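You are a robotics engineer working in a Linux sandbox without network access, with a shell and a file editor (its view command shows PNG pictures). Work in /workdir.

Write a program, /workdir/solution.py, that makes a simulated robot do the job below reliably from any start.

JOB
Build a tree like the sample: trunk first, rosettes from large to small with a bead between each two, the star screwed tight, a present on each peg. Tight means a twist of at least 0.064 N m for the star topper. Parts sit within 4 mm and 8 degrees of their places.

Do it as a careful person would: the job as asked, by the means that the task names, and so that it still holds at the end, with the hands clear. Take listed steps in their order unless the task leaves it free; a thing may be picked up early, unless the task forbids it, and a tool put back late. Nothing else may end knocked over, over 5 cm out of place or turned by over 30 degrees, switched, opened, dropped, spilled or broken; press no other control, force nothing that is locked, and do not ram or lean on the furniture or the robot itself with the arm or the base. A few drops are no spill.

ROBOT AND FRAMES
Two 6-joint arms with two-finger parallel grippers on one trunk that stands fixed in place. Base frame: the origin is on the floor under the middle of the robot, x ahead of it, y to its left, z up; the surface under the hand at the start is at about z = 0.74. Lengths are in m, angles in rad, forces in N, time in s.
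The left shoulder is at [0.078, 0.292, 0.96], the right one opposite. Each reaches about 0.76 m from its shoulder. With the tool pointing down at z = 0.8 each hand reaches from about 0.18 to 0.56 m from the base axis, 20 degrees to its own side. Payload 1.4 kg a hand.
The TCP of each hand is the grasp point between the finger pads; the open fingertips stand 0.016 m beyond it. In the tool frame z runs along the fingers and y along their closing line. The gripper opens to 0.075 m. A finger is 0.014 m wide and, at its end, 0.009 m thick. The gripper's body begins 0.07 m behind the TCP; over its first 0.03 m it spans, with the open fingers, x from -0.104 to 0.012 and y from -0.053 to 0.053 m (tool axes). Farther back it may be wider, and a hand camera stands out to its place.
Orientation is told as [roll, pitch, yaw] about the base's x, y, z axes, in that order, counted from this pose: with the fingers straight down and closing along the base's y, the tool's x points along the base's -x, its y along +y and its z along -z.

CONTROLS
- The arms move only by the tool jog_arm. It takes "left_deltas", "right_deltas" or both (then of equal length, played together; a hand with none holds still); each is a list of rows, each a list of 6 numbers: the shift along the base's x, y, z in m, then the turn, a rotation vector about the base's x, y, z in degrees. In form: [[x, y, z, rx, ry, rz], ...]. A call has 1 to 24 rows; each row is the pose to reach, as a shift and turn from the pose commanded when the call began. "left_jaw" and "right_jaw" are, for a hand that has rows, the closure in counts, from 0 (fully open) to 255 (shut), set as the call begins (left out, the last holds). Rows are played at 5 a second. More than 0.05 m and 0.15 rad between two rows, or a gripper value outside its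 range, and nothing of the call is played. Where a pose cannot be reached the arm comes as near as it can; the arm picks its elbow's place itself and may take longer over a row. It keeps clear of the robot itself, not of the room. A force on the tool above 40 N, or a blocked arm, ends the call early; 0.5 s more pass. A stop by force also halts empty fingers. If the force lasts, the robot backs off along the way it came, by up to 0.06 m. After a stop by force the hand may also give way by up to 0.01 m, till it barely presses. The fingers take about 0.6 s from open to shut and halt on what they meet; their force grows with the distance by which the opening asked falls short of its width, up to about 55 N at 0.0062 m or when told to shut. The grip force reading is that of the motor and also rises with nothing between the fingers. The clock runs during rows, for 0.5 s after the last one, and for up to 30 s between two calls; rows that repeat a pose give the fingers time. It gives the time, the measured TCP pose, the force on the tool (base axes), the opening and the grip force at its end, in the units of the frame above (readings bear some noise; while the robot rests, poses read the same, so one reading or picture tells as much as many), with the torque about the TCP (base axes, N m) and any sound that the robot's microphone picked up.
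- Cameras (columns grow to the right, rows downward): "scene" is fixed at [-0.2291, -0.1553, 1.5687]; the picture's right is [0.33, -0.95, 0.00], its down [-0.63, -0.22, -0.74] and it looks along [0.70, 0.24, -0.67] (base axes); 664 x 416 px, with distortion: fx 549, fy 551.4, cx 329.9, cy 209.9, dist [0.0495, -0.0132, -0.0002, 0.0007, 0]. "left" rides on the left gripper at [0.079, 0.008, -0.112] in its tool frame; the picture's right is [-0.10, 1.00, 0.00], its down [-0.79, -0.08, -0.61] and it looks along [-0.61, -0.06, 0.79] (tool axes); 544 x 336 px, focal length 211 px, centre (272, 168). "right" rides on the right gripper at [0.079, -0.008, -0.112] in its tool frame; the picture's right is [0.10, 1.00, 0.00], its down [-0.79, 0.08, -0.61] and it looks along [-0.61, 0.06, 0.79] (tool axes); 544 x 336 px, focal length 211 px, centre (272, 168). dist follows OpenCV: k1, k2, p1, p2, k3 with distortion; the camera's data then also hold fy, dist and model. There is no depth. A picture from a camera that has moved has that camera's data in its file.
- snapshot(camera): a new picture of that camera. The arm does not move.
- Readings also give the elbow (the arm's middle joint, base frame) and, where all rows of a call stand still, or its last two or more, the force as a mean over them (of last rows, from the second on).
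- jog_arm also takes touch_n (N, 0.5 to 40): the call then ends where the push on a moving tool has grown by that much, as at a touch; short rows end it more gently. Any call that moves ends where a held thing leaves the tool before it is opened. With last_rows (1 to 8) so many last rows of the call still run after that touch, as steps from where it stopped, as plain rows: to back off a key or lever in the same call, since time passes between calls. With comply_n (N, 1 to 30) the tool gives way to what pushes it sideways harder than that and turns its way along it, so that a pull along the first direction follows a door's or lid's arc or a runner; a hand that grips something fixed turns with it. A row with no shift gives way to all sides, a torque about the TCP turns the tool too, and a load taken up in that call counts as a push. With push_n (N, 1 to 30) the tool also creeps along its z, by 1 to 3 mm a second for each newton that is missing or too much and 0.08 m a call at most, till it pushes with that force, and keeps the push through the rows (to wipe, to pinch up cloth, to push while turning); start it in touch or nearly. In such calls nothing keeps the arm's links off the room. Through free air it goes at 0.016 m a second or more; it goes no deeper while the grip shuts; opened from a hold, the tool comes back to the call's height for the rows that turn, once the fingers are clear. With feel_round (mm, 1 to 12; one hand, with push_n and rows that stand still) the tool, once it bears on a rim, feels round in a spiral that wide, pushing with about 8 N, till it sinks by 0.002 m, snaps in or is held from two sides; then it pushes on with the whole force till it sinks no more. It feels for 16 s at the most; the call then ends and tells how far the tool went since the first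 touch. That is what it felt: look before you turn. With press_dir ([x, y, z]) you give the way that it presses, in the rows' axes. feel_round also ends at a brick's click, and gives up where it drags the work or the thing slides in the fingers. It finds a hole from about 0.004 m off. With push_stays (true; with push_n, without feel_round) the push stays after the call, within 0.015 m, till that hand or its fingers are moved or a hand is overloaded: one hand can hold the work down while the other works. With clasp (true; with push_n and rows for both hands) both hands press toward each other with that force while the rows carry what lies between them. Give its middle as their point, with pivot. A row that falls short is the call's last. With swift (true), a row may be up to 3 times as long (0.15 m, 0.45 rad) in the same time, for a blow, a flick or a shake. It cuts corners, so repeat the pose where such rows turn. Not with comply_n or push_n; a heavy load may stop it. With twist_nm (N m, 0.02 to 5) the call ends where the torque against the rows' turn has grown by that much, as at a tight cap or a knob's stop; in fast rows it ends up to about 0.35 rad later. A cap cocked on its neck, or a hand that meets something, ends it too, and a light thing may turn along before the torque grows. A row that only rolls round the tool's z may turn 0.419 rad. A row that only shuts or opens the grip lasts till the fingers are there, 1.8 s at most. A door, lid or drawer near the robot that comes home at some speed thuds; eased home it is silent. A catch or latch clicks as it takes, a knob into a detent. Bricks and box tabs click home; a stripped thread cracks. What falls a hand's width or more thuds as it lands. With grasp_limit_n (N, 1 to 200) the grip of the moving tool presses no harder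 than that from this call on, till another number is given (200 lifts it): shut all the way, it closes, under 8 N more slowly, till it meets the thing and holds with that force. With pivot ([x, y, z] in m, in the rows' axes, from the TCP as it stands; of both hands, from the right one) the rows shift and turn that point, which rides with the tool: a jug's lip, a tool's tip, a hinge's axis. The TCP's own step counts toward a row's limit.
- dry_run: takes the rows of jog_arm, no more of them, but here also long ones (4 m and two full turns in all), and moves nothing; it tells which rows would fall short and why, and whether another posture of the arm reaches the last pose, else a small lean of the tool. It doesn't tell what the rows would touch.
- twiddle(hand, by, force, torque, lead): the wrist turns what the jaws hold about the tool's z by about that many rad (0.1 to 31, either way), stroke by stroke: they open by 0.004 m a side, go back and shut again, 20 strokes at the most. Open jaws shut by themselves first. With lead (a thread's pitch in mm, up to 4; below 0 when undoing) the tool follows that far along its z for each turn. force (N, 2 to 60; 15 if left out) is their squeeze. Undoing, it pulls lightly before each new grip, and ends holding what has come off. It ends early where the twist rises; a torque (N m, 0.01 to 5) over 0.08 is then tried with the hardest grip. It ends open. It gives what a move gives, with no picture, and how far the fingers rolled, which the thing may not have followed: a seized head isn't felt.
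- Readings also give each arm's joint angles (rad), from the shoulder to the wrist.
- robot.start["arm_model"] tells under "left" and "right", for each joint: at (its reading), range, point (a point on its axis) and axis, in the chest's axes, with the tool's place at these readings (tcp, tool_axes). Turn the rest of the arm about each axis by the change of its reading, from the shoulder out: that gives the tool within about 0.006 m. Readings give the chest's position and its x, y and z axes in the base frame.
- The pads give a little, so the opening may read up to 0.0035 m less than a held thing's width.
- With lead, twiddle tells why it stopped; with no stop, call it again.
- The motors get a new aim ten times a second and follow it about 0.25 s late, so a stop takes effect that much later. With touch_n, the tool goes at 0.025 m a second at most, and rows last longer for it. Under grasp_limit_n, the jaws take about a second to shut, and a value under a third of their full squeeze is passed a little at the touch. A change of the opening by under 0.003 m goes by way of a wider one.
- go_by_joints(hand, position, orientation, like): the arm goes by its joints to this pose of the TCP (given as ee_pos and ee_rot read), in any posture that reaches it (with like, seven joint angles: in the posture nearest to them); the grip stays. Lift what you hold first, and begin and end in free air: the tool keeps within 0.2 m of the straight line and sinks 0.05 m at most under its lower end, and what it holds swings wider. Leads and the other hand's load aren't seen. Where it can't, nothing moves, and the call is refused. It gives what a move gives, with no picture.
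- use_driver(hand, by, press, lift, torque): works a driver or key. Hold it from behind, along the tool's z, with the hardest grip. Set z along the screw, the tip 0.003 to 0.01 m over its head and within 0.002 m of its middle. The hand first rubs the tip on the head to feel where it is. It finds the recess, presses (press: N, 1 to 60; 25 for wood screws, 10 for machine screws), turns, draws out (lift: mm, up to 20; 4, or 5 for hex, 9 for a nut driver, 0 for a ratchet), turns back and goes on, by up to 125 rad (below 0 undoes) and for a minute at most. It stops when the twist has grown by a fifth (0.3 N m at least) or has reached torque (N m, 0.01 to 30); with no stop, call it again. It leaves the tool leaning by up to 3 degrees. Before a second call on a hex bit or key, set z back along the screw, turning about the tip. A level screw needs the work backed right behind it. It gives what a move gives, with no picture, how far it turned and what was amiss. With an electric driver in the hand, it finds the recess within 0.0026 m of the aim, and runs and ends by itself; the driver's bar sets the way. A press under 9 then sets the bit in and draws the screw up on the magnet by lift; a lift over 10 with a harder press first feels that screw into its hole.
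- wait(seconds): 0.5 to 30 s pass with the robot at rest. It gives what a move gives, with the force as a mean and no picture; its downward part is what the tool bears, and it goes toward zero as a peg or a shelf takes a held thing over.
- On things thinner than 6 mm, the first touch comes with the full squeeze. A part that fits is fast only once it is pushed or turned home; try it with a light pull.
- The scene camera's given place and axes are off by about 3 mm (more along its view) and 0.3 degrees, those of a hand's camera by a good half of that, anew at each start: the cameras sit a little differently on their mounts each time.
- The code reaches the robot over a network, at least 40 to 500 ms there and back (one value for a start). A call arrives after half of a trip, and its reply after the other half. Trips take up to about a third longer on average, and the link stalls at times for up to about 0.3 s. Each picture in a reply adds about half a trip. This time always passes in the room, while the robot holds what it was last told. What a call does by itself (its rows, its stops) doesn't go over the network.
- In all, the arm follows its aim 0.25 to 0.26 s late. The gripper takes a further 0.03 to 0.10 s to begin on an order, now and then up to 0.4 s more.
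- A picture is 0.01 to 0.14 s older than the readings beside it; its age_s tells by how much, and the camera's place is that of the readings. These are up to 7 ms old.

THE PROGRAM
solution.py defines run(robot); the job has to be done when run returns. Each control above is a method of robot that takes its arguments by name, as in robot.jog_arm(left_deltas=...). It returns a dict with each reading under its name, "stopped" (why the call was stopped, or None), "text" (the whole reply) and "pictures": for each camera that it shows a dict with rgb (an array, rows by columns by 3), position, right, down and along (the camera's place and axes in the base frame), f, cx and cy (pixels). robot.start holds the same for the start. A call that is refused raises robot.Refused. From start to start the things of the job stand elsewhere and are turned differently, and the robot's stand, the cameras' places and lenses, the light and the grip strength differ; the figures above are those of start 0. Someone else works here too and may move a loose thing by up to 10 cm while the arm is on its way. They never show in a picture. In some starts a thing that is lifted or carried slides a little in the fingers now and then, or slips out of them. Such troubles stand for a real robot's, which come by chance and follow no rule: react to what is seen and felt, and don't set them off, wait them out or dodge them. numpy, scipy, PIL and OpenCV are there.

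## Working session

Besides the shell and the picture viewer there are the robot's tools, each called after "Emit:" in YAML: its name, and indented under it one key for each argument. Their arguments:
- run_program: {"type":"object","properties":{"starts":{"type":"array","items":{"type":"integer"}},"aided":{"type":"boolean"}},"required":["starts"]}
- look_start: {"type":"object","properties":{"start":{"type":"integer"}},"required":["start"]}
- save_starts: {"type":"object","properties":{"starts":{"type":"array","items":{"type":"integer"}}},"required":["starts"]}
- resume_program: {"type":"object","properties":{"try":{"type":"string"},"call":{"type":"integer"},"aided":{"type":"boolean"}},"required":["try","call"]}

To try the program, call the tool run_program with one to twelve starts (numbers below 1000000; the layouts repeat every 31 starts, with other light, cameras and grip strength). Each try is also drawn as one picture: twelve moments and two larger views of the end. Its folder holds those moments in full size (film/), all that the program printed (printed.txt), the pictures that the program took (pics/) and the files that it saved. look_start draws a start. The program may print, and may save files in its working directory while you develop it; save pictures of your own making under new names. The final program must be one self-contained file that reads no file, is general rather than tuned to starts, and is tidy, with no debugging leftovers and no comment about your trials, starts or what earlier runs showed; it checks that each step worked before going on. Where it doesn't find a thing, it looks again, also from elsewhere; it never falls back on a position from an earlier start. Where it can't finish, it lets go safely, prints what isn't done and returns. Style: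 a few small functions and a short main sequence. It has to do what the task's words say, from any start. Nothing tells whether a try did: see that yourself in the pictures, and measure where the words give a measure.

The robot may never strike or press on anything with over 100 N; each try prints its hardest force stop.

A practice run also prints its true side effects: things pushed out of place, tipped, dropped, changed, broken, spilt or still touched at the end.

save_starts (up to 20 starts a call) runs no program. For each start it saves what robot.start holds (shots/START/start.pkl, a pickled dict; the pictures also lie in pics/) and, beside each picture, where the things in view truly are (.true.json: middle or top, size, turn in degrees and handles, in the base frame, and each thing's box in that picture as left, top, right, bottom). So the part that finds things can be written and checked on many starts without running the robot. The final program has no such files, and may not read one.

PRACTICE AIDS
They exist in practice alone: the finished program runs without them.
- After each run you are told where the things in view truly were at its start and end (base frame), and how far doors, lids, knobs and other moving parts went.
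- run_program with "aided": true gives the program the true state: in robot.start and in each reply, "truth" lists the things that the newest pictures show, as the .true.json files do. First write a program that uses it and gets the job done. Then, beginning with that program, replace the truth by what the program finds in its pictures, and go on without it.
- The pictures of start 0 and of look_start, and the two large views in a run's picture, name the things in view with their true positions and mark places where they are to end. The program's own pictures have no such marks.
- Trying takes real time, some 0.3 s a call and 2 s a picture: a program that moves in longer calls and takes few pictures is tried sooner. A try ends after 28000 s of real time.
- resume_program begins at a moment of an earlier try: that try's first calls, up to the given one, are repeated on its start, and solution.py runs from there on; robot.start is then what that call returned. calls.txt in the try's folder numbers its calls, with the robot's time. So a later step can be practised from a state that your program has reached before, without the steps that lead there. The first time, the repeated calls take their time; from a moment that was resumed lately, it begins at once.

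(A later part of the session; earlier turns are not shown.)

```bash
cd /workdir; cat src/p5_job.py dev/debug.py dev/lib.py dev/mk.sh
```

```text
@dataclass
class Grasp:
    side: str
    thing: Thing
    yaw: float
    tilt: float
    width: float
    gap: float = -1.0
    merit: float = -1.0

    @property
    def opening(self):
        return min(self.width + (0.045 if self.thing.kind == "star" else 0.022), FULL_OPENING)

    def pose(self, foot=None):
        foot = self.thing.pose.p if foot is None else foot
        return Pose.aimed(foot + UP * GRIP_HEIGHTS[self.thing.kind], self.yaw, self.tilt, PAD_CORNER)

    def hover(self):
        rise = self.thing.height - GRIP_HEIGHTS[self.thing.kind] + 0.014
        return self.pose().shifted(UP * rise - 0.015 * heading(self.yaw))


@dataclass
class Hold:
    """A part in a hand; `grip` is its pose in the tool's axes."""
    side: str
    thing: Thing
    grip: Pose
    width: float

    @property
    def tilt(self):
        return np.degrees(np.arctan2(-self.grip.R[0, 2], -self.grip.R[2, 2]))

    def tool_for(self, foot, yaw, tilt=None):
        """The tool's pose that puts the part's foot there, upright unless the tool is tilted further about the pads."""
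        pose = Pose.aimed(foot, yaw, self.tilt, self.grip.p)
        pads = foot + UP * (GRIP_HEIGHTS[self.thing.kind] + 0.005)
        return pose.turned(pose.R[:, 1] * np.radians(self.tilt - (tilt or self.tilt)), pads)

    def spheres(self):
        thing, rim = self.thing, self.thing.radius - 0.01
        if thing.kind == "rosette":
            spheres = [(*(rim * heading(angle) + UP * 0.008), 0.011) for angle in range(0, 360, 20)]
        else:
            spheres = [(0, 0, z, thing.radius) for z in (thing.radius * 0.8, thing.height - thing.radius * 0.8)]
        return np.array([(*self.grip.world(np.array(sphere[:3])), sphere[3]) for sphere in spheres])


class Job:
    def __init__(self, robot):
        self.hands, self.bench, self.hold = Hands(robot), Bench(), None

    # Getting about

    def space(self, side, opening=None, things=None, alone=False):
        columns = self.bench.columns(self.bench.things() if things is None else things)
        load = self.hold.spheres() if self.hold and self.hold.side == side else None
        return Space(side, columns, self.hands.opening(side) if opening is None else opening, load,
                     None if alone else self.hands.spheres(OTHER[side]))

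    def go(self, side, goal, opening=None):
        way = self.space(side, opening).route(self.hands.pose(side), goal)
        if way is None and not (self.hold and self.hold.side != side):
            self.park(OTHER[side], detour=False)
            way = self.space(side, opening).route(self.hands.pose(side), goal)
        if way is None:
            raise Trouble(f"the {side} arm has no free way")
        self.hands.move(side, *[pose for via in way[:-1] for pose in (via, via)], goal, opening=opening)
        self.hands.trust_reading(side, 0.6)

    def park(self, side, detour=True):
        goal = Pose.aimed(np.array([0.33, 0.38 * OUTWARD[side], 1.02]), 15 * OUTWARD[side], 30)
        if detour:
            self.go(side, goal)
        else:
            self.hands.move(side, *self.space(side).route(self.hands.pose(side), goal) or [])

    def make_room(self, side, *poses):
        """Parks the other arm if it is near any of these poses."""
        if any(self.space(side).gap(pose) < min(0.03, self.space(side, alone=True).gap(pose)) for pose in poses):
            self.park(OTHER[side])

    def survey(self, shift=0.0):
        """Looks over the table from three poses of each hand and through the scene camera."""
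        pictures = []
        for x, y, z, yaw, tilt in ((.27, .15, 1.04, -5, 8), (.34, .17, 1.06, -15, 33), (.32, .36, 1.05, 5, 22)):
            for side in SIDES:
                goal = Pose.aimed(np.array([x, (y + shift) * OUTWARD[side], z]), yaw * OUTWARD[side], tilt)
                self.go(side, goal, FULL_OPENING)
                pictures.append(self.hands.snap(side))
        pictures.append(self.hands.snap("scene"))
        if not self.bench.stand and not self.bench.calibrate(self.hands.calibrations, pictures):
            raise Trouble("the stand is not to be seen")
        self.bench.update(pictures)

    # Taking and leaving parts

    def grasps(self, thing, side, things, to_rod):
        """Ways for one hand to take a part among these things, each with its merit."""
        outward, rod = radial(side, thing.pose.p), self.bench.stand.p
        headings = [(outward + off, 2 * RADII[thing.kind], abs(off) * 2e-5) for off in range(-90, 91, 10)]
        if thing.kind == "star":
            plate = bearing(thing.pose.R[:, 0])
            headings = [(plate + quarter + off, 0.048 if quarter % 180 else 0.010,
                         abs(off) * 1e-4 + (0.005 if quarter % 180 else 0))
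                        for quarter in range(0, 360, 90) for off in (-16, -8, 0, 8, 16)]
        columns = self.bench.columns([other for other in things if other is not thing])
        for tilt in (25, 30, 35, 40, 44, 47, 50, 53, 56, 59):
            over_rod = Pose.aimed(rod + UP * (GRIP_HEIGHTS[thing.kind] + HOVER), radial(side, rod), tilt, PAD_CORNER)
            if to_rod and posture(side, over_rod)[2] < 0.006:
                continue
            for yaw, width, cost in headings:
                grasp = Grasp(side, thing, yaw, tilt, width)
                space = Space(side, columns, grasp.opening)
                grasp.gap = min(space.gap(grasp.pose()), space.gap(grasp.hover()))
                grasp.merit = min(grasp.gap, 0.012) - cost - abs(tilt - 46) * 1e-4
                yield grasp

    def best_grasp(self, candidates, sides=SIDES, things=None, to_rod=False):
        things = self.bench.things() if things is None else things
        grasps = (grasp for thing in candidates for side in sides for grasp in self.grasps(thing, side, things, to_rod))
        return max(grasps, key=lambda grasp: grasp.merit, default=None)

    def close_look(self, side, thing):
        """The part's pose as this hand's camera finds it from close by, or None."""
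        picture, pose = self.hands.snap(side), thing.pose
        if thing.kind == "star":
            pose = star_pose([picture], pose.p, radius=0.02) or pose
        fit = locate(picture, SHAPES[thing.kind], pose, 0.025)
        ray = unit(fit.pose.p - picture.pose.p)
        by_table = (TABLE - picture.pose.p[2]) / ray[2]
        sized = fit_shape(picture, SHAPES[thing.kind], Pose(picture.pose.p + ray * by_table, pose.R), depth=0.01)
        if sized.support < 0.55 or abs(sized.pose.p[2] - TABLE) > 0.009:
            return None
        distance = np.median([by_table, *(np.linalg.norm(p - picture.pose.p) for p in (sized.pose.p, thing.pose.p))])
        return Pose(picture.pose.p + unit(sized.pose.p - picture.pose.p) * distance, pose.R)

    def pick(self, candidates, sides=SIDES, to_rod=False):
        for _ in range(3):
            grasp = self.best_grasp(candidates, sides, to_rod=to_rod)
            if grasp is None or grasp.gap < -0.003:
                raise Trouble("the part is not to be seen" if grasp is None else "no hand can get at the part")
            side, thing, planned = grasp.side, grasp.thing, grasp.thing.pose
            self.make_room(side, grasp.hover(), grasp.pose())
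            self.go(side, grasp.hover(), grasp.opening)
            seen = self.close_look(side, thing)
            if seen is None:
                raise Trouble(f"the {thing.kind} is not where it was")
            thing.pose = Pose(at_height(seen.p, TABLE), seen.R)
            turned = abs(wrap(bearing(seen.R[:, 0]) - bearing(planned.R[:, 0]), 180))
            if np.linalg.norm(seen.p - planned.p) < 0.01 and turned < 12:
                return self.take(grasp, seen)
            candidates = [thing]
        raise Trouble("the part does not stay put")

    def take(self, grasp, seen):
        side, thing, goal = grasp.side, grasp.thing, grasp.pose(seen.p)
        above = goal.shifted(UP * 0.006)
        self.hands.move(side, goal.shifted(UP * 0.018), above, step=0.012)
        self.hands.trust_reading(side, 0.7)
        self.hands.move(side, goal, step=0.003)
        self.hands.settle(side, goal, (0.002, 0.0012))
        width = self.hands.set_fingers(side, 0, GRIP_FORCE)
        tool = self.hands.pose(side)
        if not -0.006 < width - grasp.width < 0.004:
            self.hands.set_fingers(side, grasp.opening)
            self.hands.move(side, grasp.hover())
            raise Trouble(f"the fingers closed to {width * 1000:.0f} mm on the {thing.kind}")
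        plate = tool.yaw + (90 if grasp.width > 0.04 else 0)
        foot = tool.local(seen.p) * [1, 0, 1]
        self.hold = Hold(side, thing, Pose(foot, Pose.upright(seen.p, plate).seen_from(tool).R), width)
        self.bench.loose.remove(thing)
        self.hands.move(side, goal.shifted(UP * 0.04), step=0.015)

    def let_go(self):
        """Opens the fingers and draws the hand back from the part."""
        side, thing, width = self.hold.side, self.hold.thing, self.hold.width
        self.hold = None
        self.hands.set_fingers(side, min(width + (0.04 if thing.kind == "star" else 0.014), FULL_OPENING))
        here = self.hands.aim(side)
        self.hands.move(side, here.shifted(UP * 0.012 - heading(here.yaw) * (RADII[thing.kind] + 0.025)), step=0.015)

    def free_spot(self, thing, side, taker, tilt):
        """A heading and place to stand a part with one hand, where `taker` can get it with the tree built."""
        others = [other for other in self.bench.loose if other is not thing]
        later = [*others, *self.bench.whole_tree()]
        columns = self.bench.columns(later)
        hull = cv2.convexHull(self.bench.table.astype(np.float32))
        spots = [np.array([x, y, TABLE]) for x in np.arange(0.3, 0.7, 0.02) for y in np.arange(-0.5, 0.5, 0.02)
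                 if cv2.pointPolygonTest(hull, (x, y), True) > 0]
        room = gaps_to_columns(np.c_[spots, np.full(len(spots), thing.radius)], columns)
        needed = [self.best_grasp([other], to_rod=other.kind != "present") for other in others]
        needed = [(grasp, grasp.pose()) for grasp in needed if grasp]
        lanes = [arm_spheres(*posture(grasp.side, pose)[:2], pose, grasp.opening) for grasp, pose in needed]
        for k in np.argsort(-room)[:np.sum(room > 0.015)]:
            trial = Thing(thing.kind, Pose.upright(spots[k]), thing.radius)
            if lanes and gaps_to_columns(np.vstack(lanes), np.array([[*spots[k][:2], thing.radius, TABLE + thing.height]])).min() < 0.008:
                continue
            for yaw in radial(side, spots[k]) + np.array([0, -20, 20, -40, 40]):
                leave = Grasp(side, trial, yaw, tilt, 2 * RADII[thing.kind])
                space = Space(side, self.bench.columns([*others, *self.bench.tree]), leave.opening)
                if min(space.gap(leave.pose()), space.gap(leave.pose().shifted(-0.04 * heading(yaw)))) > min(0.008, space.gap(leave.hover()) - 0.02) > 0 \
                        and self.best_grasp([trial], [taker], later).gap > 0.008:
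                    return spots[k], yaw
        raise Trouble("there is no free place on the table")

    def set_down(self, taker=None):
        hold = self.hold
        spot, yaw = self.free_spot(hold.thing, hold.side, taker or hold.side, hold.tilt)
        goal = hold.tool_for(spot, yaw)
        self.make_room(hold.side, goal, goal.shifted(UP * 0.04))
        self.go(hold.side, goal.shifted(UP * 0.04))
        self.hands.move(hold.side, goal.shifted(-UP * 0.002), step=0.008)
        hold.thing.pose = Pose.upright(spot, bearing(self.hands.pose(hold.side).carrying(hold.grip).R[:, 0]))
        self.bench.loose.append(hold.thing)
        self.let_go()

    # Fitting parts onto the rod and the pegs

    def watch(self, side, point, worker, elevations):
        """Brings one hand's camera to where it sees a point from beside the hand that works there."""
        space = self.space(side, FULL_OPENING)
        space.other_arm = np.vstack([arm_spheres(*posture(OTHER[side], worker)[:2], worker, self.hold.width),
                                     np.c_[worker.world(self.hold.spheres()[:, :3]), self.hold.spheres()[:, 3]]])
        views = []
        for off, distance, elevation in itertools.product(range(-40, 41, 10), (.25, .28, .31), elevations):
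            yaw = radial(side, point) + off
            camera = point + distance * (UP * np.tan(np.radians(elevation)) - heading(yaw))
            pose = Pose.aimed(camera, yaw, 60 - elevation, CAMERA)
            sight = np.c_[np.linspace(camera, point, 30)[10:-3], np.zeros(17)]
            views.append((min(space.gap(pose), 0.025) + min(gaps_to_columns(sight, space.columns).min(), 0.012)
                          + 0.02 * abs(np.sin(np.radians(yaw - worker.yaw))) - 0.02 * distance - abs(off) * 3e-5, pose))
        pose = max(views, key=lambda view: view[0])[1]
        if np.linalg.norm(pose.p - self.hands.pose(side).p) > 0.012 or self.hands.opening(side) < 0.07:
            self.go(side, pose, FULL_OPENING)

    def offset_from(self, pin, shape):
        """The held part's foot as seen from the top of a pin, by both hands' cameras."""
        hold = self.hold
        part = self.hands.pose(hold.side).carrying(hold.grip)
        rows, gaps = [], []
        for side in (hold.side, OTHER[hold.side]):
            picture = self.hands.snap(side)
            foot = locate(picture, SHAPES[hold.thing.kind], part, 0.012)
            top = locate(picture, shape, pin, 0.012)
            if min(foot.support, top.support) < 0.3:
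                raise Trouble(f"the {side} camera does not show the {hold.thing.kind} over its pin")
            rows.append(unit(cross(top.pose.p - picture.pose.p, UP)))
            gaps.append(rows[-1] @ (foot.pose.p - top.pose.p))
        rise = unit(cross(rows[-1], pin.p - picture.pose.p))
        level = rise @ (foot.pose.p - (top.pose.p if shape is SHAPES["peg"] else pin.p))
        return np.linalg.solve([*rows, rise], [*gaps, level])

    def foot(self):
        return self.hands.pose(self.hold.side).world(self.hold.grip.p)

    def line_up(self, pin, shape, yaw, hover):
        """Brings the held part just over a pin; returns the pin's top as the carrying arm reckons it."""
        hold = self.hold
        for _ in range(3):
            offset = self.offset_from(pin, shape)
            top = self.foot() - offset
            if np.linalg.norm(offset[:2]) < 0.003:
                break
            self.hands.move(hold.side, hold.tool_for(top + UP * hover, yaw), step=0.005)
            self.hands.trust_reading(hold.side, 0.6)
        goal = hold.tool_for(top + UP * 0.004, yaw)
        self.hands.move(hold.side, goal, step=0.004)
        self.hands.settle(hold.side, goal, (0.0007, 0.003), hold.grip.p)
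        return top

    def sink(self, top, yaw, depth):
        """Lowers the part onto a pin, circling lightly wherever it catches; True once it is that deep."""
        hold, stalls = self.hold, 0
        while stalls < 4:
            level = self.foot()[2]
            if level < top[2] - depth:
                return True
            below = at_height(top, level - 0.010)
            circle = [0.0012 * stalls * heading(angle) for angle in range(0, 450, 45) if stalls]
            self.hands.move(hold.side, *(hold.tool_for(below + off, yaw) for off in [*circle, 0]), step=0.003)
            stalls = 0 if self.foot()[2] < level - 0.005 else stalls + 1
        return False

    def bring_to_rod(self):
        """Carries the held part over the rod and lines it up; returns the rod's tip and the hand's heading."""
        hold, tip = self.hold, self.bench.stand.p
        yaw = radial(hold.side, tip)
        over = hold.tool_for(tip + UP * HOVER, yaw)
        self.watch(OTHER[hold.side], tip + UP * 0.01, over, [4])
        self.go(hold.side, over)
        return self.line_up(self.bench.stand, bare_rod(self.bench.stack_top), yaw, HOVER), yaw

    def thread(self):
        """Slips the held part onto the rod and guides it down onto the stack."""
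        hold, seat = self.hold, self.bench.stack_top
        tip, yaw = self.bring_to_rod()
        if not self.sink(tip, yaw, min(0.02, ROD_TOP - seat - 0.008)):
            self.hands.move(hold.side, hold.tool_for(tip + UP * HOVER, yaw), step=0.01)
            raise Trouble(f"the {hold.thing.kind} does not go onto the rod")
        tilt = max(hold.tilt, 59) if ROD_TOP - seat > 0.085 else hold.tilt
        space = self.space(hold.side, things=self.bench.things())
        space.load, start, way = None, self.foot()[2], []
        for z in np.arange(seat + 0.003 + tip[2] - ROD_TOP, start, 0.008)[::-1]:
            pose = hold.tool_for(at_height(tip, z), yaw, np.interp(start - z, (0, 0.05), (hold.tilt, tilt)))
            if start - z > 0.06 and space.gap(pose) < 0.001:
                break
            way.append(pose)
        self.hands.move(hold.side, *way)
        self.let_go()
        self.check_seat(hold, Pose.upright(at_height(tip, seat + tip[2] - ROD_TOP)))
        hold.thing.pose = Pose.upright(at_height(self.bench.stand.p, seat))
        self.bench.tree.append(hold.thing)

    def check_seat(self, hold, seat):
        fit = locate(self.hands.snap(hold.side), SHAPES[hold.thing.kind], seat, 0.012)
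        if fit.support < 0.35 or np.linalg.norm(fit.pose.p - seat.p) > 0.007:
            print(f"the {hold.thing.kind} does not sit in its place", fit.support, fit.pose.p - seat.p)

    def parts(self, kind, radius=None):
        return [thing for thing in self.bench.loose
                if thing.kind == kind and (radius is None or abs(thing.radius - radius) < 0.0045)]

    def stack(self, kind, radius):
        if not self.hold:
            self.pick(self.parts(kind, radius), to_rod=True)
        self.thread()


def run(robot):
    job = Job(robot)
    job.survey()
    for kind, radius in TREE[:-1]:
        for attempt in range(3):
            try:
                job.stack(kind, radius)
                break
            except Trouble as trouble:
                print("trouble:", trouble)
                if job.hold and job.hands.opening(job.hold.side) < job.hold.width - 0.005:
                    job.hold = None
                if job.hold and attempt:
                    job.set_down()
                if not job.hold:
                    job.survey()
        else:
            break
    for side in SIDES:
        job.park(side)


# ---------------- development only ----------------
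import pickle, time, traceback
np.set_printoptions(precision=1, suppress=True, linewidth=200)
_LOG = open("log.txt", "w"); _PICS = []; _FITS = []; _J = []
def _log(*a):
    t = _J[0].hands.state["time"] if _J else 0
    print("%6.1f" % t, *a, file=_LOG); _LOG.flush()
def print_both(*a):
    _log("PRINT", *a); __import__("builtins").print(*a)
_print = print
def print(*a, **k):
    if k: return _print(*a, **k)
    _log("PRINT", *a); _print(*a)
def _wrap(owner, name, after=None, before=None):
    f = getattr(owner, name) if not isinstance(owner, dict) else owner[name]
    def g(*a, **k):
        if before: before(*a, **k)
        r = f(*a, **k)
        if after: after(r, *a, **k)
        return r
    if isinstance(owner, dict): owner[name] = g
    else: setattr(owner, name, g)
def _mm(v): return (np.asarray(v) * 1e3).round(1).tolist()
_wrap(Job, "__init__", lambda r, s, *a: _J.append(s))
class _Spy:
    def __init__(s, robot): s.r = robot; s.start = robot.start; s.n = 0; s.Refused = robot.Refused; s.truth = None
    def __getattr__(s, name):
        def call(**k):
            r = getattr(s.r, name)(**k); s.n += 1
            if name == "snapshot": s.last = r; s.truth = r.get("truth")
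            if r.get("stopped") or r.get("heard") or any("reach" in x for x in r): _log("CALL", s.n, name, "stopped:", r.get("stopped"), "heard:", r.get("heard"), [x for x in r if "reach" in x])
            return r
        return call
def _snapped(p, s, name):
    p.n = len(_PICS)
    _PICS.append(dict(name=name, data=s.robot.last["pictures"][name], pose=(p.pose.p, p.pose.R), truth=s.robot.truth, call=s.robot.n,
                      state={a: b for a, b in s.state.items() if a not in ("pictures", "truth", "text")}))
_wrap(Hands, "snap", _snapped)
def _located(fit, picture, shape, pose, radius, **k):
    if hasattr(picture, "n"):
        _FITS.append(dict(n=picture.n, shape=(shape.colours, shape.pieces, shape.shown), start=(pose.p, pose.R), fit=(fit.pose.p, fit.pose.R), support=fit.support))
        _log("   locate #%d" % picture.n, picture.name, shape.colours[-1], "sup %.2f" % fit.support, _mm(fit.pose.p - pose.p))
_wrap(globals(), "locate", _located)
def _lag(s, side): return _mm(s.read(side).p - s.told[side].p)
_wrap(Hands, "play", lambda r, s, side, poses, **k: _log("      play", s.robot.n, side[0], len(poses), "at", _mm(s.pose(side).world(PAD_CORNER)), "yt %.0f %.0f" % (s.pose(side).yaw, s.pose(side).tilt), "lag", _lag(s, side), "w %.1f" % (s.opening(side) * 1e3), "F", s.state[side + "_wrist_force"], "Tz", s.state[side + "_wrist_torque"][2], r or ""))
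_wrap(Job, "take", lambda r, s, g, seen: _log("took; width %.1f" % (s.hold.width * 1e3), "foot-corner", _mm(g.pose().R @ (s.hold.grip.p - PAD_CORNER))),
      lambda s, g, seen: _log("TAKE", g.thing.kind, "r%.0f" % (g.thing.radius * 1e3), g.side, "yaw%+.0f tilt %d gap %.0f" % (wrap(g.yaw - radial(g.side, seen.p)), g.tilt, g.gap * 1e3), _mm(seen.p), "call", s.hands.robot.n))
_wrap(Job, "offset_from", lambda r, s, *a, **k: _log("offset", _mm(r), "top-pin", _mm(s.foot() - r - a[0].p)))
_wrap(Job, "sink", lambda r, s, top, *a, **k: _log("sink", r, _mm(s.foot() - top)))
_wrap(Job, "survey", lambda r, s, *a, **k: _log("SURVEY", _mm(s.bench.stand.p), "yaw %.1f" % bearing(s.bench.stand.R[:, 0]), [(t.kind[:2], round(t.radius * 1e3), *np.round(t.pose.p[:2] * 1e3).astype(int).tolist()) for t in s.bench.loose]))
_run = run
def run(robot):
    try:
        _run(_Spy(robot))
    except Exception:
        _log(traceback.format_exc()); _print(traceback.format_exc()[-600:])
    finally:
        cal = {n: c.values for n, c in _J[0].hands.calibrations.items()}
        pickle.dump((_PICS, _FITS, cal), open("debug.pkl", "wb"))
import glob,pickle,sys,os
def load(upto=9):
    g={}
    src=''.join(open(f).read() for f in sorted(glob.glob('/workdir/src/p*.py')) if int(os.path.basename(f)[1])<=upto)
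    import types; m=types.ModuleType('sol'); sys.modules['sol']=m
    open('/tmp/sol_dev.py','w').write(src)
    exec(compile(src,'/tmp/sol_dev.py','exec'),m.__dict__); return {k:v for k,v in m.__dict__.items() if not k.startswith('__')}
import numpy as np,cv2
np.set_printoptions(precision=4,suppress=True,linewidth=200)
def tile(ims,nc,f='/workdir/dev/a.png'):
    ims=list(ims); h=max(i.shape[0] for i in ims); w=max(i.shape[1] for i in ims)
    ims=[np.pad(i,((0,h-i.shape[0]),(0,w-i.shape[1]),(0,0))) for i in ims]
    while len(ims)%nc: ims.append(np.zeros_like(ims[0]))
    cv2.imwrite(f,np.vstack([np.hstack(ims[i:i+nc]) for i in range(0,len(ims),nc)]))
K={'tree trunk':'trunk','spacer bead':'bead','paper rosette':'rosette','round present':'present','star topper':'star'}
def setup(g,upto=9):
    g.update(load(upto)); globals().update(load(upto))
def readpose(st,h): return Pose(np.array(st[h+'_ee_pos']),Rotation.from_euler('xyz',st[h+'_ee_rot']).as_matrix()@TOOL_DOWN)
def crop(p,items,sc=5,h=32,text=''):
    "items: list of (shape,pose); crop round the first"
    px=[p.project(pose.world(outline(p,shape,pose)[0])) for shape,pose in items]
    c=np.round(px[0].mean(0) if len(px[0]) else p.project(items[0][1].p)).astype(int); c=np.clip(c,0,np.array(p.light.shape[::-1]))
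    im=np.pad((255*p.linear[:,:,::-1]**(1/2.2)).astype(np.uint8),((h,h),(h,h),(0,0)))[c[1]:c[1]+2*h,c[0]:c[0]+2*h]
    im=cv2.resize(im,None,fx=sc,fy=sc,interpolation=cv2.INTER_CUBIC)
    for u in (np.vstack(px)-c+h+.5)*sc-.5: cv2.circle(im,tuple(np.round(u).astype(int).tolist()),1,(255,255,0),-1)
    if p.name!='scene': im=im[::-1,::-1].copy()
    cv2.putText(im,text,(3,15),0,.5,(255,0,255)); return im
#!/bin/bash
# dev/mk.sh [extra files]: builds solution.py with the debug wrapper; "dev/mk.sh final" builds the clean one
cd /workdir
if [ "$1" = final ]; then cat src/p*.py > solution.py; else cat src/p*.py "$@" dev/debug.py > solution.py; fi
python -m py_compile solution.py && wc -l solution.py
```

```bash
cd /workdir; cut -c1-210 runs/009_start0/log.txt | head -120; wc runs/009_start*/log.txt
```

```text
   1.1       play 1 l 1 at [269.0, 150.7, 1023.5] yt -5 8 lag [1.0, 0.6, -0.1] w 75.3 F [0.8, -0.8, 0.9] Tz -0.01 
   3.6       play 3 r 1 at [268.4, -150.9, 1025.1] yt 5 8 lag [0.3, -0.8, 1.5] w 75.1 F [-1.6, -1.5, -1.4] Tz 0.01 
   5.4       play 5 l 1 at [345.4, 168.8, 1047.3] yt -15 33 lag [0.4, 0.1, 3.0] w 75.3 F [2.2, -1.0, 1.4] Tz 0.01 
   7.1       play 7 r 1 at [344.2, -167.7, 1043.9] yt 15 33 lag [-0.8, 1.0, -0.4] w 75.1 F [0.8, 0.9, 1.1] Tz 0.02 
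   8.9       play 9 l 1 at [319.5, 358.0, 1031.5] yt 5 22 lag [-2.7, -2.2, -2.1] w 75.3 F [-0.6, 0.0, -1.4] Tz 0.08 
  10.8       play 11 r 1 at [323.6, -358.1, 1034.7] yt -5 22 lag [1.5, 2.1, 1.1] w 75.1 F [1.0, -0.1, 0.8] Tz -0.02 
  10.8 SURVEY [487.6, 69.0, 995.5] yaw 92.0 [('be', 11, 443, -80), ('ro', 27, 483, -168), ('ro', 69, 587, 303), ('pr', 14, 634, 40), ('ro', 61, 638, -87), ('tr', 15, 360, -125), ('be', 11, 465, 257), ('ro', 43,
  35.0       play 14 l 1 at [351.1, -107.8, 782.3] yt -54 47 lag [-0.4, 4.4, 0.4] w 52.0 F [-1.3, 2.2, 1.0] Tz 0.01 
  35.0    locate #7 left brown sup 0.99 [-3.1, -2.6, 1.4]
  35.0 TAKE trunk r15 left yaw+0 tilt 47 gap 22 [357.1, -127.2, 741.4] call 15
  36.4       play 16 l 2 at [360.7, -128.3, 758.9] yt -55 47 lag [3.5, -1.1, 2.4] w 52.0 F [1.3, -2.1, -0.8] Tz 0.05 
  37.6       play 17 l 1 at [355.7, -128.8, 750.6] yt -55 47 lag [-1.3, -1.5, 0.2] w 52.0 F [0.3, -0.1, 0.7] Tz 0.01 
  38.4       play 18 l 1 at [355.8, -127.0, 749.8] yt -55 47 lag [-1.3, 0.2, -0.6] w 52.0 F [-0.5, -0.3, 0.7] Tz 0.02 
  41.5       play 19 l 5 at [355.7, -127.0, 749.2] yt -55 47 lag [-1.4, 0.3, -1.2] w 29.2 F [-0.7, -0.3, -0.1] Tz -0.01 
  42.7       play 20 l 1 at [354.7, -124.5, 783.0] yt -55 47 lag [-2.3, 2.7, -7.2] w 29.2 F [0.0, 0.4, -0.2] Tz -0.04 
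  42.7 took; width 29.2 foot-corner [0.6, -0.8, -7.8]
  45.5       play 21 r 1 at [435.3, -19.1, 1009.8] yt 60 56 lag [-2.4, 1.0, -3.6] w 75.1 F [-2.4, -0.7, -0.5] Tz -0.01 
  50.0       play 22 l 5 at [483.3, 71.3, 1012.2] yt -29 47 lag [-3.4, 1.8, -4.1] w 29.2 F [-2.8, 1.9, -1.9] Tz -0.03 
  50.0    locate #8 left brown sup 0.50 [0.2, 0.3, 0.1]
  50.0    locate #8 left brass sup 0.94 [-0.0, -0.1, 0.0]
  50.0    locate #9 right brown sup 0.71 [-1.5, 0.6, -1.1]
  50.0    locate #9 right brass sup 0.92 [-2.1, 1.0, -0.9]
  50.0 offset [-2.6, 1.8, 7.8] top-pin [-0.8, -0.0, 1.1]
  51.2       play 25 l 1 at [485.0, 69.1, 1016.4] yt -29 47 lag [-0.9, -0.4, -1.0] w 29.2 F [-0.7, -0.2, 0.5] Tz -0.06 
  51.2    locate #10 left brown sup 0.52 [0.3, 0.4, 0.1]
  51.2    locate #10 left brass sup 0.95 [-0.9, -1.4, 0.0]
  51.2    locate #11 right brown sup 0.67 [-1.3, 0.6, -1.2]
  51.2    locate #11 right brass sup 0.90 [-2.1, 0.9, -1.1]
  51.2 offset [-0.0, 1.1, 11.7] top-pin [-1.7, -1.5, 1.4]
  52.7       play 28 l 1 at [485.9, 68.3, 1009.8] yt -28 47 lag [0.9, 0.3, 1.1] w 29.2 F [-1.9, 0.9, 0.0] Tz 0.01 
  53.5       play 29 l 1 at [485.6, 68.9, 1008.8] yt -28 47 lag [0.6, 0.9, 0.1] w 29.2 F [-0.1, 0.2, 0.0] Tz -0.02 
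  54.2       play 30 l 1 at [485.7, 68.1, 1008.7] yt -28 47 lag [0.7, 0.1, -0.0] w 29.2 F [0.8, 0.3, -0.6] Tz -0.04 
  55.6       play 31 l 1 at [485.3, 67.5, 1000.5] yt -28 47 lag [0.3, -0.5, 1.8] w 29.2 F [0.4, 1.0, 0.2] Tz 0.0 
  56.8       play 32 l 1 at [486.1, 67.3, 992.1] yt -28 47 lag [1.1, -0.7, 1.5] w 29.2 F [1.3, -0.2, 1.2] Tz 0.03 
  57.9       play 33 l 1 at [486.0, 67.4, 983.5] yt -28 47 lag [1.0, -0.6, 1.5] w 29.2 F [-0.2, -0.8, -0.2] Tz -0.01 
  57.9 sink True [1.0, -0.6, -21.2]
  64.5       play 35 l 27 at [486.1, 68.1, 771.2] yt -28 59 lag [-0.0, 0.7, -0.9] w 27.4 F [-0.6, 0.8, 1.1] Tz -0.03 
  65.7       play 36 l 2 at [486.5, 67.7, 771.1] yt -28 59 lag [0.4, 0.3, -1.0] w 43.1 F [-1.1, -0.1, 1.6] Tz 0.0 
  66.9       play 37 l 1 at [451.1, 85.1, 782.0] yt -28 59 lag [0.1, -1.4, -2.0] w 43.1 F [0.8, -0.3, -1.5] Tz -0.04 
  66.9    locate #12 left brown sup 0.96 [-0.6, -0.7, -1.4]
  70.0       play 39 l 3 at [574.2, 299.8, 776.1] yt 0 47 lag [2.4, -3.1, 3.0] w 43.1 F [-1.9, 0.9, -0.6] Tz -0.02 
  70.0    locate #13 left gold sup 0.82 [-0.0, -1.3, 0.1]
  70.0 TAKE rosette r69 left yaw+0 tilt 47 gap 25 [586.8, 301.8, 739.9] call 40
  71.4       play 41 l 2 at [585.3, 302.3, 758.4] yt 1 47 lag [-1.5, 0.4, 0.4] w 43.1 F [-0.1, -0.1, 0.2] Tz -0.04 
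  72.5       play 42 l 1 at [586.2, 301.2, 751.9] yt 0 47 lag [-0.5, -0.6, 0.0] w 43.1 F [0.1, -0.1, 0.9] Tz 0.01 
  75.9       play 43 l 5 at [588.3, 301.1, 752.6] yt 0 47 lag [1.5, -0.7, 0.5] w 19.1 F [-0.7, 0.6, 1.2] Tz 0.01 
  77.1       play 44 l 1 at [585.9, 300.2, 785.7] yt 0 47 lag [-0.7, -1.5, -6.1] w 19.1 F [2.0, 0.0, -2.5] Tz -0.01 
  77.1 took; width 19.1 foot-corner [-1.6, -0.0, -12.7]
  81.2       play 45 l 5 at [489.4, 70.9, 1015.7] yt -28 47 lag [0.5, 2.5, -5.3] w 19.1 F [-0.4, 0.4, -1.3] Tz 0.01 
  81.2    locate #14 left gold sup 0.81 [-0.2, -0.0, -0.4]
  81.2    locate #14 left brass sup 0.52 [0.5, -1.7, 3.4]
  81.2    locate #15 right gold sup 0.57 [1.1, -0.8, -2.6]
  81.2    locate #15 right brass sup 0.89 [-1.9, 0.9, -1.1]
  81.2 offset [3.7, 1.7, 4.9] top-pin [-3.4, 0.9, 2.7]
  82.6       play 48 l 1 at [486.2, 70.4, 1021.5] yt -28 47 lag [0.7, 1.2, -2.2] w 19.1 F [2.8, -1.6, 0.9] Tz 0.01 
  82.6    locate #16 left gold sup 0.81 [-0.1, -0.0, -0.2]
  82.6    locate #16 left brass sup 0.53 [0.2, -2.6, 3.9]
  82.6    locate #17 right gold sup 0.62 [1.4, -0.9, -3.0]
  82.6    locate #17 right brass sup 0.90 [-2.0, 0.9, -1.2]
  82.6 offset [1.4, 1.8, 10.2] top-pin [-4.2, 0.3, 3.2]
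  84.0       play 51 l 1 at [484.3, 67.7, 1015.7] yt -29 47 lag [-0.4, -0.9, 0.4] w 19.1 F [2.2, -1.3, 0.9] Tz 0.0 
  84.7       play 52 l 1 at [484.2, 67.8, 1015.4] yt -29 47 lag [-0.4, -0.8, 0.1] w 19.1 F [0.8, 0.5, -0.3] Tz -0.04 
  85.5       play 53 l 1 at [485.0, 68.6, 1015.0] yt -29 47 lag [0.3, -0.1, -0.3] w 19.1 F [1.1, -0.7, 0.2] Tz -0.01 
  86.9       play 54 l 1 at [485.6, 68.9, 1003.9] yt -28 47 lag [0.9, 0.2, -1.1] w 19.1 F [0.1, 0.0, 0.9] Tz 0.03 
  88.2       play 55 l 1 at [485.7, 68.6, 996.1] yt -28 48 lag [0.9, -0.1, 2.1] w 19.1 F [1.1, -0.9, 0.2] Tz 0.02 
  89.4       play 56 l 1 at [485.7, 68.5, 988.8] yt -28 48 lag [0.9, -0.2, 2.6] w 19.1 F [0.8, -0.1, 1.0] Tz -0.01 
  89.4 sink True [1.0, -0.2, -22.6]
  94.7       play 57 l 23 at [485.8, 66.7, 808.6] yt -28 59 lag [0.3, -1.5, 1.3] w 19.0 F [-0.8, 0.7, 1.4] Tz -0.02 
  95.8       play 58 l 2 at [486.1, 67.1, 808.4] yt -28 59 lag [0.6, -1.1, 1.1] w 32.8 F [-0.5, 0.3, -0.1] Tz -0.04 
  97.0       play 59 l 1 at [455.3, 84.8, 819.6] yt -28 59 lag [1.0, -0.4, 0.2] w 32.8 F [0.5, -1.1, -0.5] Tz 0.01 
  97.0    locate #18 left gold sup 0.90 [0.0, 1.3, -3.7]
 101.8       play 61 r 1 at [428.3, -89.4, 773.1] yt 30 47 lag [-1.3, -1.8, 3.0] w 43.8 F [0.3, -1.0, 1.7] Tz 0.04 
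 101.8    locate #19 right red sup 0.87 [-1.6, 1.1, -1.6]
 101.8 TAKE bead r11 right yaw-0 tilt 47 gap 16 [440.9, -79.1, 738.3] call 62
 103.3       play 63 r 2 at [440.7, -81.0, 746.7] yt 30 47 lag [-0.2, -2.0, -0.6] w 43.8 F [-1.6, -0.5, 1.1] Tz 0.01 
 104.3       play 64 r 1 at [440.7, -79.9, 741.5] yt 30 47 lag [-0.1, -0.8, 0.2] w 43.8 F [0.6, 0.0, 0.9] Tz -0.01 
 107.5       play 65 r 5 at [442.9, -79.2, 741.8] yt 30 47 lag [1.9, -0.1, 0.5] w 20.8 F [-0.1, -0.7, 0.1] Tz -0.01 
 108.9       play 66 r 1 at [441.7, -79.1, 779.6] yt 30 46 lag [0.8, 0.1, -1.7] w 20.8 F [2.0, 0.4, -0.3] Tz 0.05 
 108.9 took; width 20.8 foot-corner [-1.4, -0.8, -3.5]
 110.8       play 67 l 1 at [421.6, 145.5, 1013.3] yt -48 56 lag [1.7, 0.2, -0.3] w 75.2 F [0.0, -0.4, -0.4] Tz 0.02 
 113.7       play 68 r 3 at [492.2, 69.4, 1015.7] yt 41 47 lag [3.2, -0.7, 3.7] w 19.7 F [-3.6, -2.6, -1.9] Tz -0.02 
 113.7    locate #20 right red sup 0.73 [0.4, -0.4, -0.1]
 113.7    locate #20 right brass sup 0.89 [-1.7, 0.8, -1.6]
 113.7    locate #21 left red sup 0.63 [-0.6, -0.6, 1.6]
 113.7    locate #21 left brass sup 0.95 [-0.6, -0.4, -0.4]
 113.7 offset [4.8, -2.6, 18.0] top-pin [-1.4, 1.9, -1.3]
 115.1       play 71 r 1 at [489.0, 72.1, 1009.6] yt 41 47 lag [1.7, 0.2, -1.1] w 19.7 F [1.1, 0.7, 0.3] Tz 0.02 
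 115.1    locate #22 right red sup 0.70 [0.4, -0.5, -0.3]
 115.1    locate #22 right brass sup 0.92 [-1.4, 1.1, -0.7]
 115.1    locate #23 left red sup 0.62 [-0.5, -0.5, 1.1]
 115.1    locate #23 left brass sup 0.97 [-0.5, -0.5, 0.2]
 115.1 offset [1.7, 0.2, 11.5] top-pin [-1.6, 1.8, -0.9]
 116.5       play 74 r 1 at [487.1, 71.5, 995.9] yt 41 46 lag [0.0, -0.3, -6.1] w 19.7 F [1.1, 1.9, 1.2] Tz 0.01 
 117.3       play 75 r 1 at [487.3, 72.2, 1000.3] yt 41 47 lag [0.1, 0.4, -1.7] w 19.7 F [0.2, -0.6, -0.4] Tz 0.04 
 118.7       play 76 r 1 at [487.1, 73.0, 990.6] yt 41 47 lag [-0.1, 1.1, 0.3] w 19.7 F [1.4, 1.0, 0.9] Tz 0.01 
 120.0       play 77 r 1 at [487.9, 73.5, 987.7] yt 41 48 lag [0.4, 1.5, 7.1] w 19.3 F [1.2, 0.7, 2.6] Tz -0.01 
 123.0       play 78 r 11 at [488.2, 73.4, 987.4] yt 41 48 lag [0.6, 1.3, 9.6] w 19.3 F [-0.5, -1.0, 2.0] Tz 0.0 
 125.8       play 79 r 11 at [488.5, 73.3, 987.6] yt 41 48 lag [0.9, 1.2, 10.1] w 19.3 F [0.9, -0.2, 1.7] Tz -0.01 
 129.0       play 80 r 11 at [488.9, 73.0, 987.5] yt 41 48 lag [1.3, 0.9, 9.8] w 19.3 F [0.3, 0.6, 2.2] Tz 0.0 
 129.0 sink False [1.6, 1.1, -10.6]
 130.3       play 81 r 1 at [487.1, 71.7, 1015.0] yt 41 47 lag [-0.3, -0.2, 3.8] w 19.3 F [-0.6, -0.7, 0.5] Tz 0.02 
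 130.3 PRINT trouble: the bead does not go onto the rod
 131.3       play 82 r 1 at [488.0, 71.0, 1014.6] yt 41 47 lag [-1.0, 1.0, 2.5] w 19.3 F [-1.3, -0.9, 0.3] Tz -0.02 
 131.3    locate #24 right red sup 0.73 [0.2, -0.3, -0.0]
 131.3    locate #24 right brass sup 0.92 [-0.1, -0.3, -0.7]
 131.3    locate #25 left red sup 0.67 [-0.7, -0.7, 1.5]
 131.3    locate #25 left brass sup 0.98 [-0.6, -0.5, 0.3]
 131.3 offset [-0.8, 0.7, 17.0] top-pin [-0.0, 0.3, -1.4]
 132.9       play 85 r 1 at [487.4, 70.6, 1000.0] yt 41 47 lag [-1.3, 0.4, -1.5] w 19.3 F [1.6, 2.6, 1.1] Tz 0.0 
 133.6       play 86 r 1 at [488.4, 71.2, 1002.8] yt 41 47 lag [-0.4, 0.9, 1.3] w 19.3 F [-1.2, -0.7, -0.6] Tz 0.0 
 134.4       play 87 r 1 at [488.9, 71.0, 1003.0] yt 41 47 lag [0.1, 0.7, 1.5] w 19.3 F [-0.5, 0.0, 0.4] Tz -0.03 
 135.6       play 88 r 1 at [489.1, 70.5, 992.8] yt 41 47 lag [0.3, 0.2, -0.2] w 19.3 F [1.0, 1.3, 0.6] Tz 0.01 
 136.9       play 89 r 1 at [489.9, 71.0, 986.9] yt 40 47 lag [1.0, 0.6, 4.1] w 19.3 F [-0.3, 0.3, 1.8] Tz 0.02 
 137.9       play 90 r 1 at [490.5, 71.7, 985.7] yt 41 48 lag [1.4, 1.2, 8.7] w 19.3 F [-0.8, -1.8, 2.0] Tz 0.01 
 140.7       play 91 r 11 at [490.9, 71.2, 985.8] yt 41 48 lag [1.8, 0.6, 10.0] w 19.3 F [-0.4, -1.4, 2.1] Tz -0.01 
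 143.5       play 92 r 11 at [490.5, 69.7, 978.0] yt 41 47 lag [1.7, -0.7, 2.2] w 19.3 F [2.6, 1.3, 1.1] Tz 0.0 
 144.6       play 93 r 1 at [490.3, 70.4, 973.6] yt 41 47 lag [1.5, -0.1, 5.6] w 19.3 F [-0.2, -0.8, 0.8] Tz 0.04 
 144.6 sink True [1.5, 0.0, -23.9]
 149.4       play 94 r 21 at [488.9, 72.0, 815.5] yt 41 59 lag [-0.5, 1.0, 3.1] w 19.7 F [-0.1, -0.2, 0.9] Tz 0.02 
 150.6       play 95 r 2 at [489.4, 71.8, 815.9] yt 41 59 lag [0.0, 0.8, 3.5] w 34.4 F [0.2, -0.6, 0.2] Tz 0.02 
  464  7797 40835 runs/009_start0/log.txt
  249  5321 27065 runs/009_start3/log.txt
  149  2943 15049 runs/009_start8/log.txt
  862 16061 82949 total
```

```bash
cd /workdir; grep -v "locate\|  play" runs/009_start0/log.txt | cut -c1-170 | sed -n '19,200p' | grep -v "^ *File\|\^\^" | head -90
```

```text
 144.6 sink True [1.5, 0.0, -23.9]
 154.7 TAKE rosette r61 right yaw+0 tilt 47 gap 12 [637.2, -87.6, 737.5] call 99
 162.5 took; width 18.8 foot-corner [-0.4, -0.2, -12.5]
 166.7 offset [2.9, 0.4, 12.0] top-pin [-1.6, -1.2, -0.7]
 175.3 sink True [-0.4, 0.5, -23.1]
 185.6 TAKE bead r11 left yaw-0 tilt 47 gap 16 [465.1, 258.3, 739.8] call 121
 192.4 took; width 20.8 foot-corner [-1.3, 0.1, -3.4]
 197.4 offset [0.8, 3.0, 12.2] top-pin [-3.1, 0.5, 0.7]
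 198.6 offset [0.2, 2.0, 12.1] top-pin [-3.0, -0.5, 2.1]
 211.5 sink True [0.7, -0.2, -22.6]
 221.6 TAKE rosette r52 left yaw-0 tilt 47 gap 25 [466.8, 486.1, 740.7] call 149
 228.5 took; width 20.0 foot-corner [-2.6, -1.2, -12.3]
 233.0 offset [8.5, 1.5, 8.3] top-pin [-5.5, 0.6, 4.2]
 234.3 offset [2.2, 0.2, 9.9] top-pin [-6.2, 0.9, 3.8]
 247.3 sink True [1.5, -1.0, -20.1]
 257.3 TAKE bead r11 left yaw-0 tilt 47 gap 13 [353.5, 188.8, 739.9] call 174
 264.3 took; width 20.6 foot-corner [-1.8, 0.7, -4.2]
 267.2 offset [1.6, 3.5, 12.2] top-pin [-1.2, -2.0, 2.0]
 268.4 offset [2.6, -0.3, 13.9] top-pin [-1.5, -1.6, 2.2]
 276.8 sink True [1.3, -0.6, -20.4]
 285.4 TAKE rosette r43 right yaw+0 tilt 47 gap 25 [531.5, -285.8, 737.8] call 195
 294.3 took; width 18.9 foot-corner [-1.0, -0.0, -12.2]
 300.6 offset [0.3, -3.8, 10.0] top-pin [-1.2, -0.4, 0.6]
 301.8 offset [1.6, -0.9, 12.9] top-pin [-2.7, 0.7, 1.2]
 310.9 sink True [0.8, -0.3, -25.5]
 318.6 TAKE bead r11 left yaw+0 tilt 47 gap 16 [338.8, 90.1, 740.0] call 221
 326.8 took; width 19.4 foot-corner [0.3, -0.3, -2.4]
 331.0 offset [-3.9, 0.7, 9.3] top-pin [0.4, -0.8, 0.9]
 332.2 offset [1.3, -1.4, 12.5] top-pin [0.6, -0.3, 1.4]
 339.5 sink True [1.0, 0.3, -25.5]
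 347.1 TAKE rosette r34 left yaw-0 tilt 47 gap 18 [377.0, 267.2, 739.5] call 244
 354.2 took; width 18.9 foot-corner [-1.2, 0.1, -12.2]
 357.9 offset [8.3, -1.2, 13.5] top-pin [-7.0, 1.6, 2.2]
 359.3 offset [2.1, -0.1, 10.1] top-pin [-7.4, 1.3, 2.3]
 372.6 sink False [3.1, -1.5, -13.5]
 374.0 PRINT trouble: the rosette does not go onto the rod
 375.1 offset [6.0, -3.8, 12.4] top-pin [-6.7, 2.9, 1.6]
 376.5 offset [0.6, -0.8, 9.2] top-pin [-6.3, 2.5, 2.1]
 384.6 sink True [1.3, -0.3, -22.5]
 392.0 TAKE bead r11 left yaw+0 tilt 47 gap 16 [328.4, 9.5, 740.0] call 278
 399.1 took; width 20.9 foot-corner [-2.2, 2.4, -3.9]
 402.5 offset [-5.2, -5.2, 12.8] top-pin [0.6, 0.1, 0.6]
 404.0 offset [1.2, 0.0, 14.5] top-pin [0.5, -0.5, 0.6]
 413.4 sink True [0.7, -0.0, -20.1]
 423.9 TAKE rosette r27 left yaw+0 tilt 47 gap 25 [480.4, -171.4, 741.9] call 304
 432.3 took; width 20.4 foot-corner [-1.1, 1.2, -12.2]
 432.3 CALL 311 jog_arm stopped: None heard: None ['right hand out of reach, approached as far as the arm can']
 436.6 PRINT trouble: the right arm stopped: right hand out of reach, approached as far as the arm can
 436.6 CALL 312 jog_arm stopped: None heard: None ['right hand out of reach, approached as far as the arm can']
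 437.5 PRINT trouble: the right arm stopped: right hand out of reach, approached as far as the arm can
 437.5 CALL 313 jog_arm stopped: None heard: None ['left hand out of reach, approached as far as the arm can']
 441.1 Traceback (most recent call last):
    job.stack(kind, radius)
    self.thread()
    tip, yaw = self.bring_to_rod()
    self.watch(OTHER[hold.side], tip + UP * 0.01, over, [4])
    self.go(side, pose, FULL_OPENING)
    self.hands.move(side, *[pose for via in way[:-1] for pose in (via, via)], goal, opening=opening)
    raise Trouble(f"the {side} arm stopped: {stop}")
<run_path>.Trouble: the right arm stopped: right hand out of reach, approached as far as the arm can

During handling of the above exception, another exception occurred:

Traceback (most recent call last):
<run_path>.Trouble: the left arm stopped: left hand out of reach, approached as far as the arm can
```

```bash
cd /workdir; grep -B3 -A2 "reach" runs/009_start0/log.txt | cut -c1-190 | head -60; cat runs/009_start0/calls.txt | tail -5 | cut -c1-400
```

```text
 431.1       play 309 l 5 at [481.5, -172.5, 754.1] yt -48 47 lag [1.1, -1.1, 0.1] w 20.4 F [-0.2, 0.7, -0.1] Tz 0.0 
 432.3       play 310 l 1 at [480.7, -170.5, 786.9] yt -48 47 lag [0.4, 0.8, -6.9] w 20.4 F [2.2, -3.1, -0.9] Tz 0.0 
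 432.3 took; width 20.4 foot-corner [-1.1, 1.2, -12.2]
 432.3 CALL 311 jog_arm stopped: None heard: None ['right hand out of reach, approached as far as the arm can']
 436.6       play 311 r 3 at [444.6, -19.8, 1061.1] yt 61 56 lag [0.0, 0.0, 0.0] w 74.4 F [-0.6, 0.0, -0.1] Tz -0.05 right hand out of reach, approached as far as the arm can
 436.6 PRINT trouble: the right arm stopped: right hand out of reach, approached as far as the arm can
 436.6 CALL 312 jog_arm stopped: None heard: None ['right hand out of reach, approached as far as the arm can']
 437.5       play 312 r 1 at [443.7, -19.2, 1061.1] yt 61 56 lag [0.0, 0.0, 0.0] w 74.4 F [1.6, -0.1, 1.2] Tz -0.01 right hand out of reach, approached as far as the arm can
 437.5 PRINT trouble: the right arm stopped: right hand out of reach, approached as far as the arm can
 437.5 CALL 313 jog_arm stopped: None heard: None ['left hand out of reach, approached as far as the arm can']
 441.1       play 313 l 5 at [477.7, -168.4, 788.6] yt -48 46 lag [0.0, 0.0, 0.0] w 20.4 F [1.9, -0.3, 0.1] Tz 0.05 left hand out of reach, approached as far as the arm can
 441.1 Traceback (most recent call last):
  File "solution.py", line 1171, in run
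--
    ~~~~~~~~~~~~~~~^^^^^^^^^^^^^^^^^^^^^^^^^^^^^^^^^^^^^^^^^^^^^^^^^^^^^^^^^^^^^^^^^^^^^^^^^^^^^^^^^
  File "solution.py", line 734, in move
    raise Trouble(f"the {side} arm stopped: {stop}")
<run_path>.Trouble: the right arm stopped: right hand out of reach, approached as far as the arm can

During handling of the above exception, another exception occurred:
--
    ~~~~~~~~~~~~~~~^^^^^^^^^^^^^^^^^^^^^^^^^^^^^^^^^^^^^^^^^^^^^^^^^^^^^^^^^^^^^^^^^^^^^^^^^^^^^^^^^
  File "solution.py", line 734, in move
    raise Trouble(f"the {side} arm stopped: {stop}")
<run_path>.Trouble: the left arm stopped: left hand out of reach, approached as far as the arm can

309 431.1 s jog_arm
310 432.3 s jog_arm
311 436.6 s jog_arm
312 437.5 s jog_arm
313 441.1 s jog_arm
```

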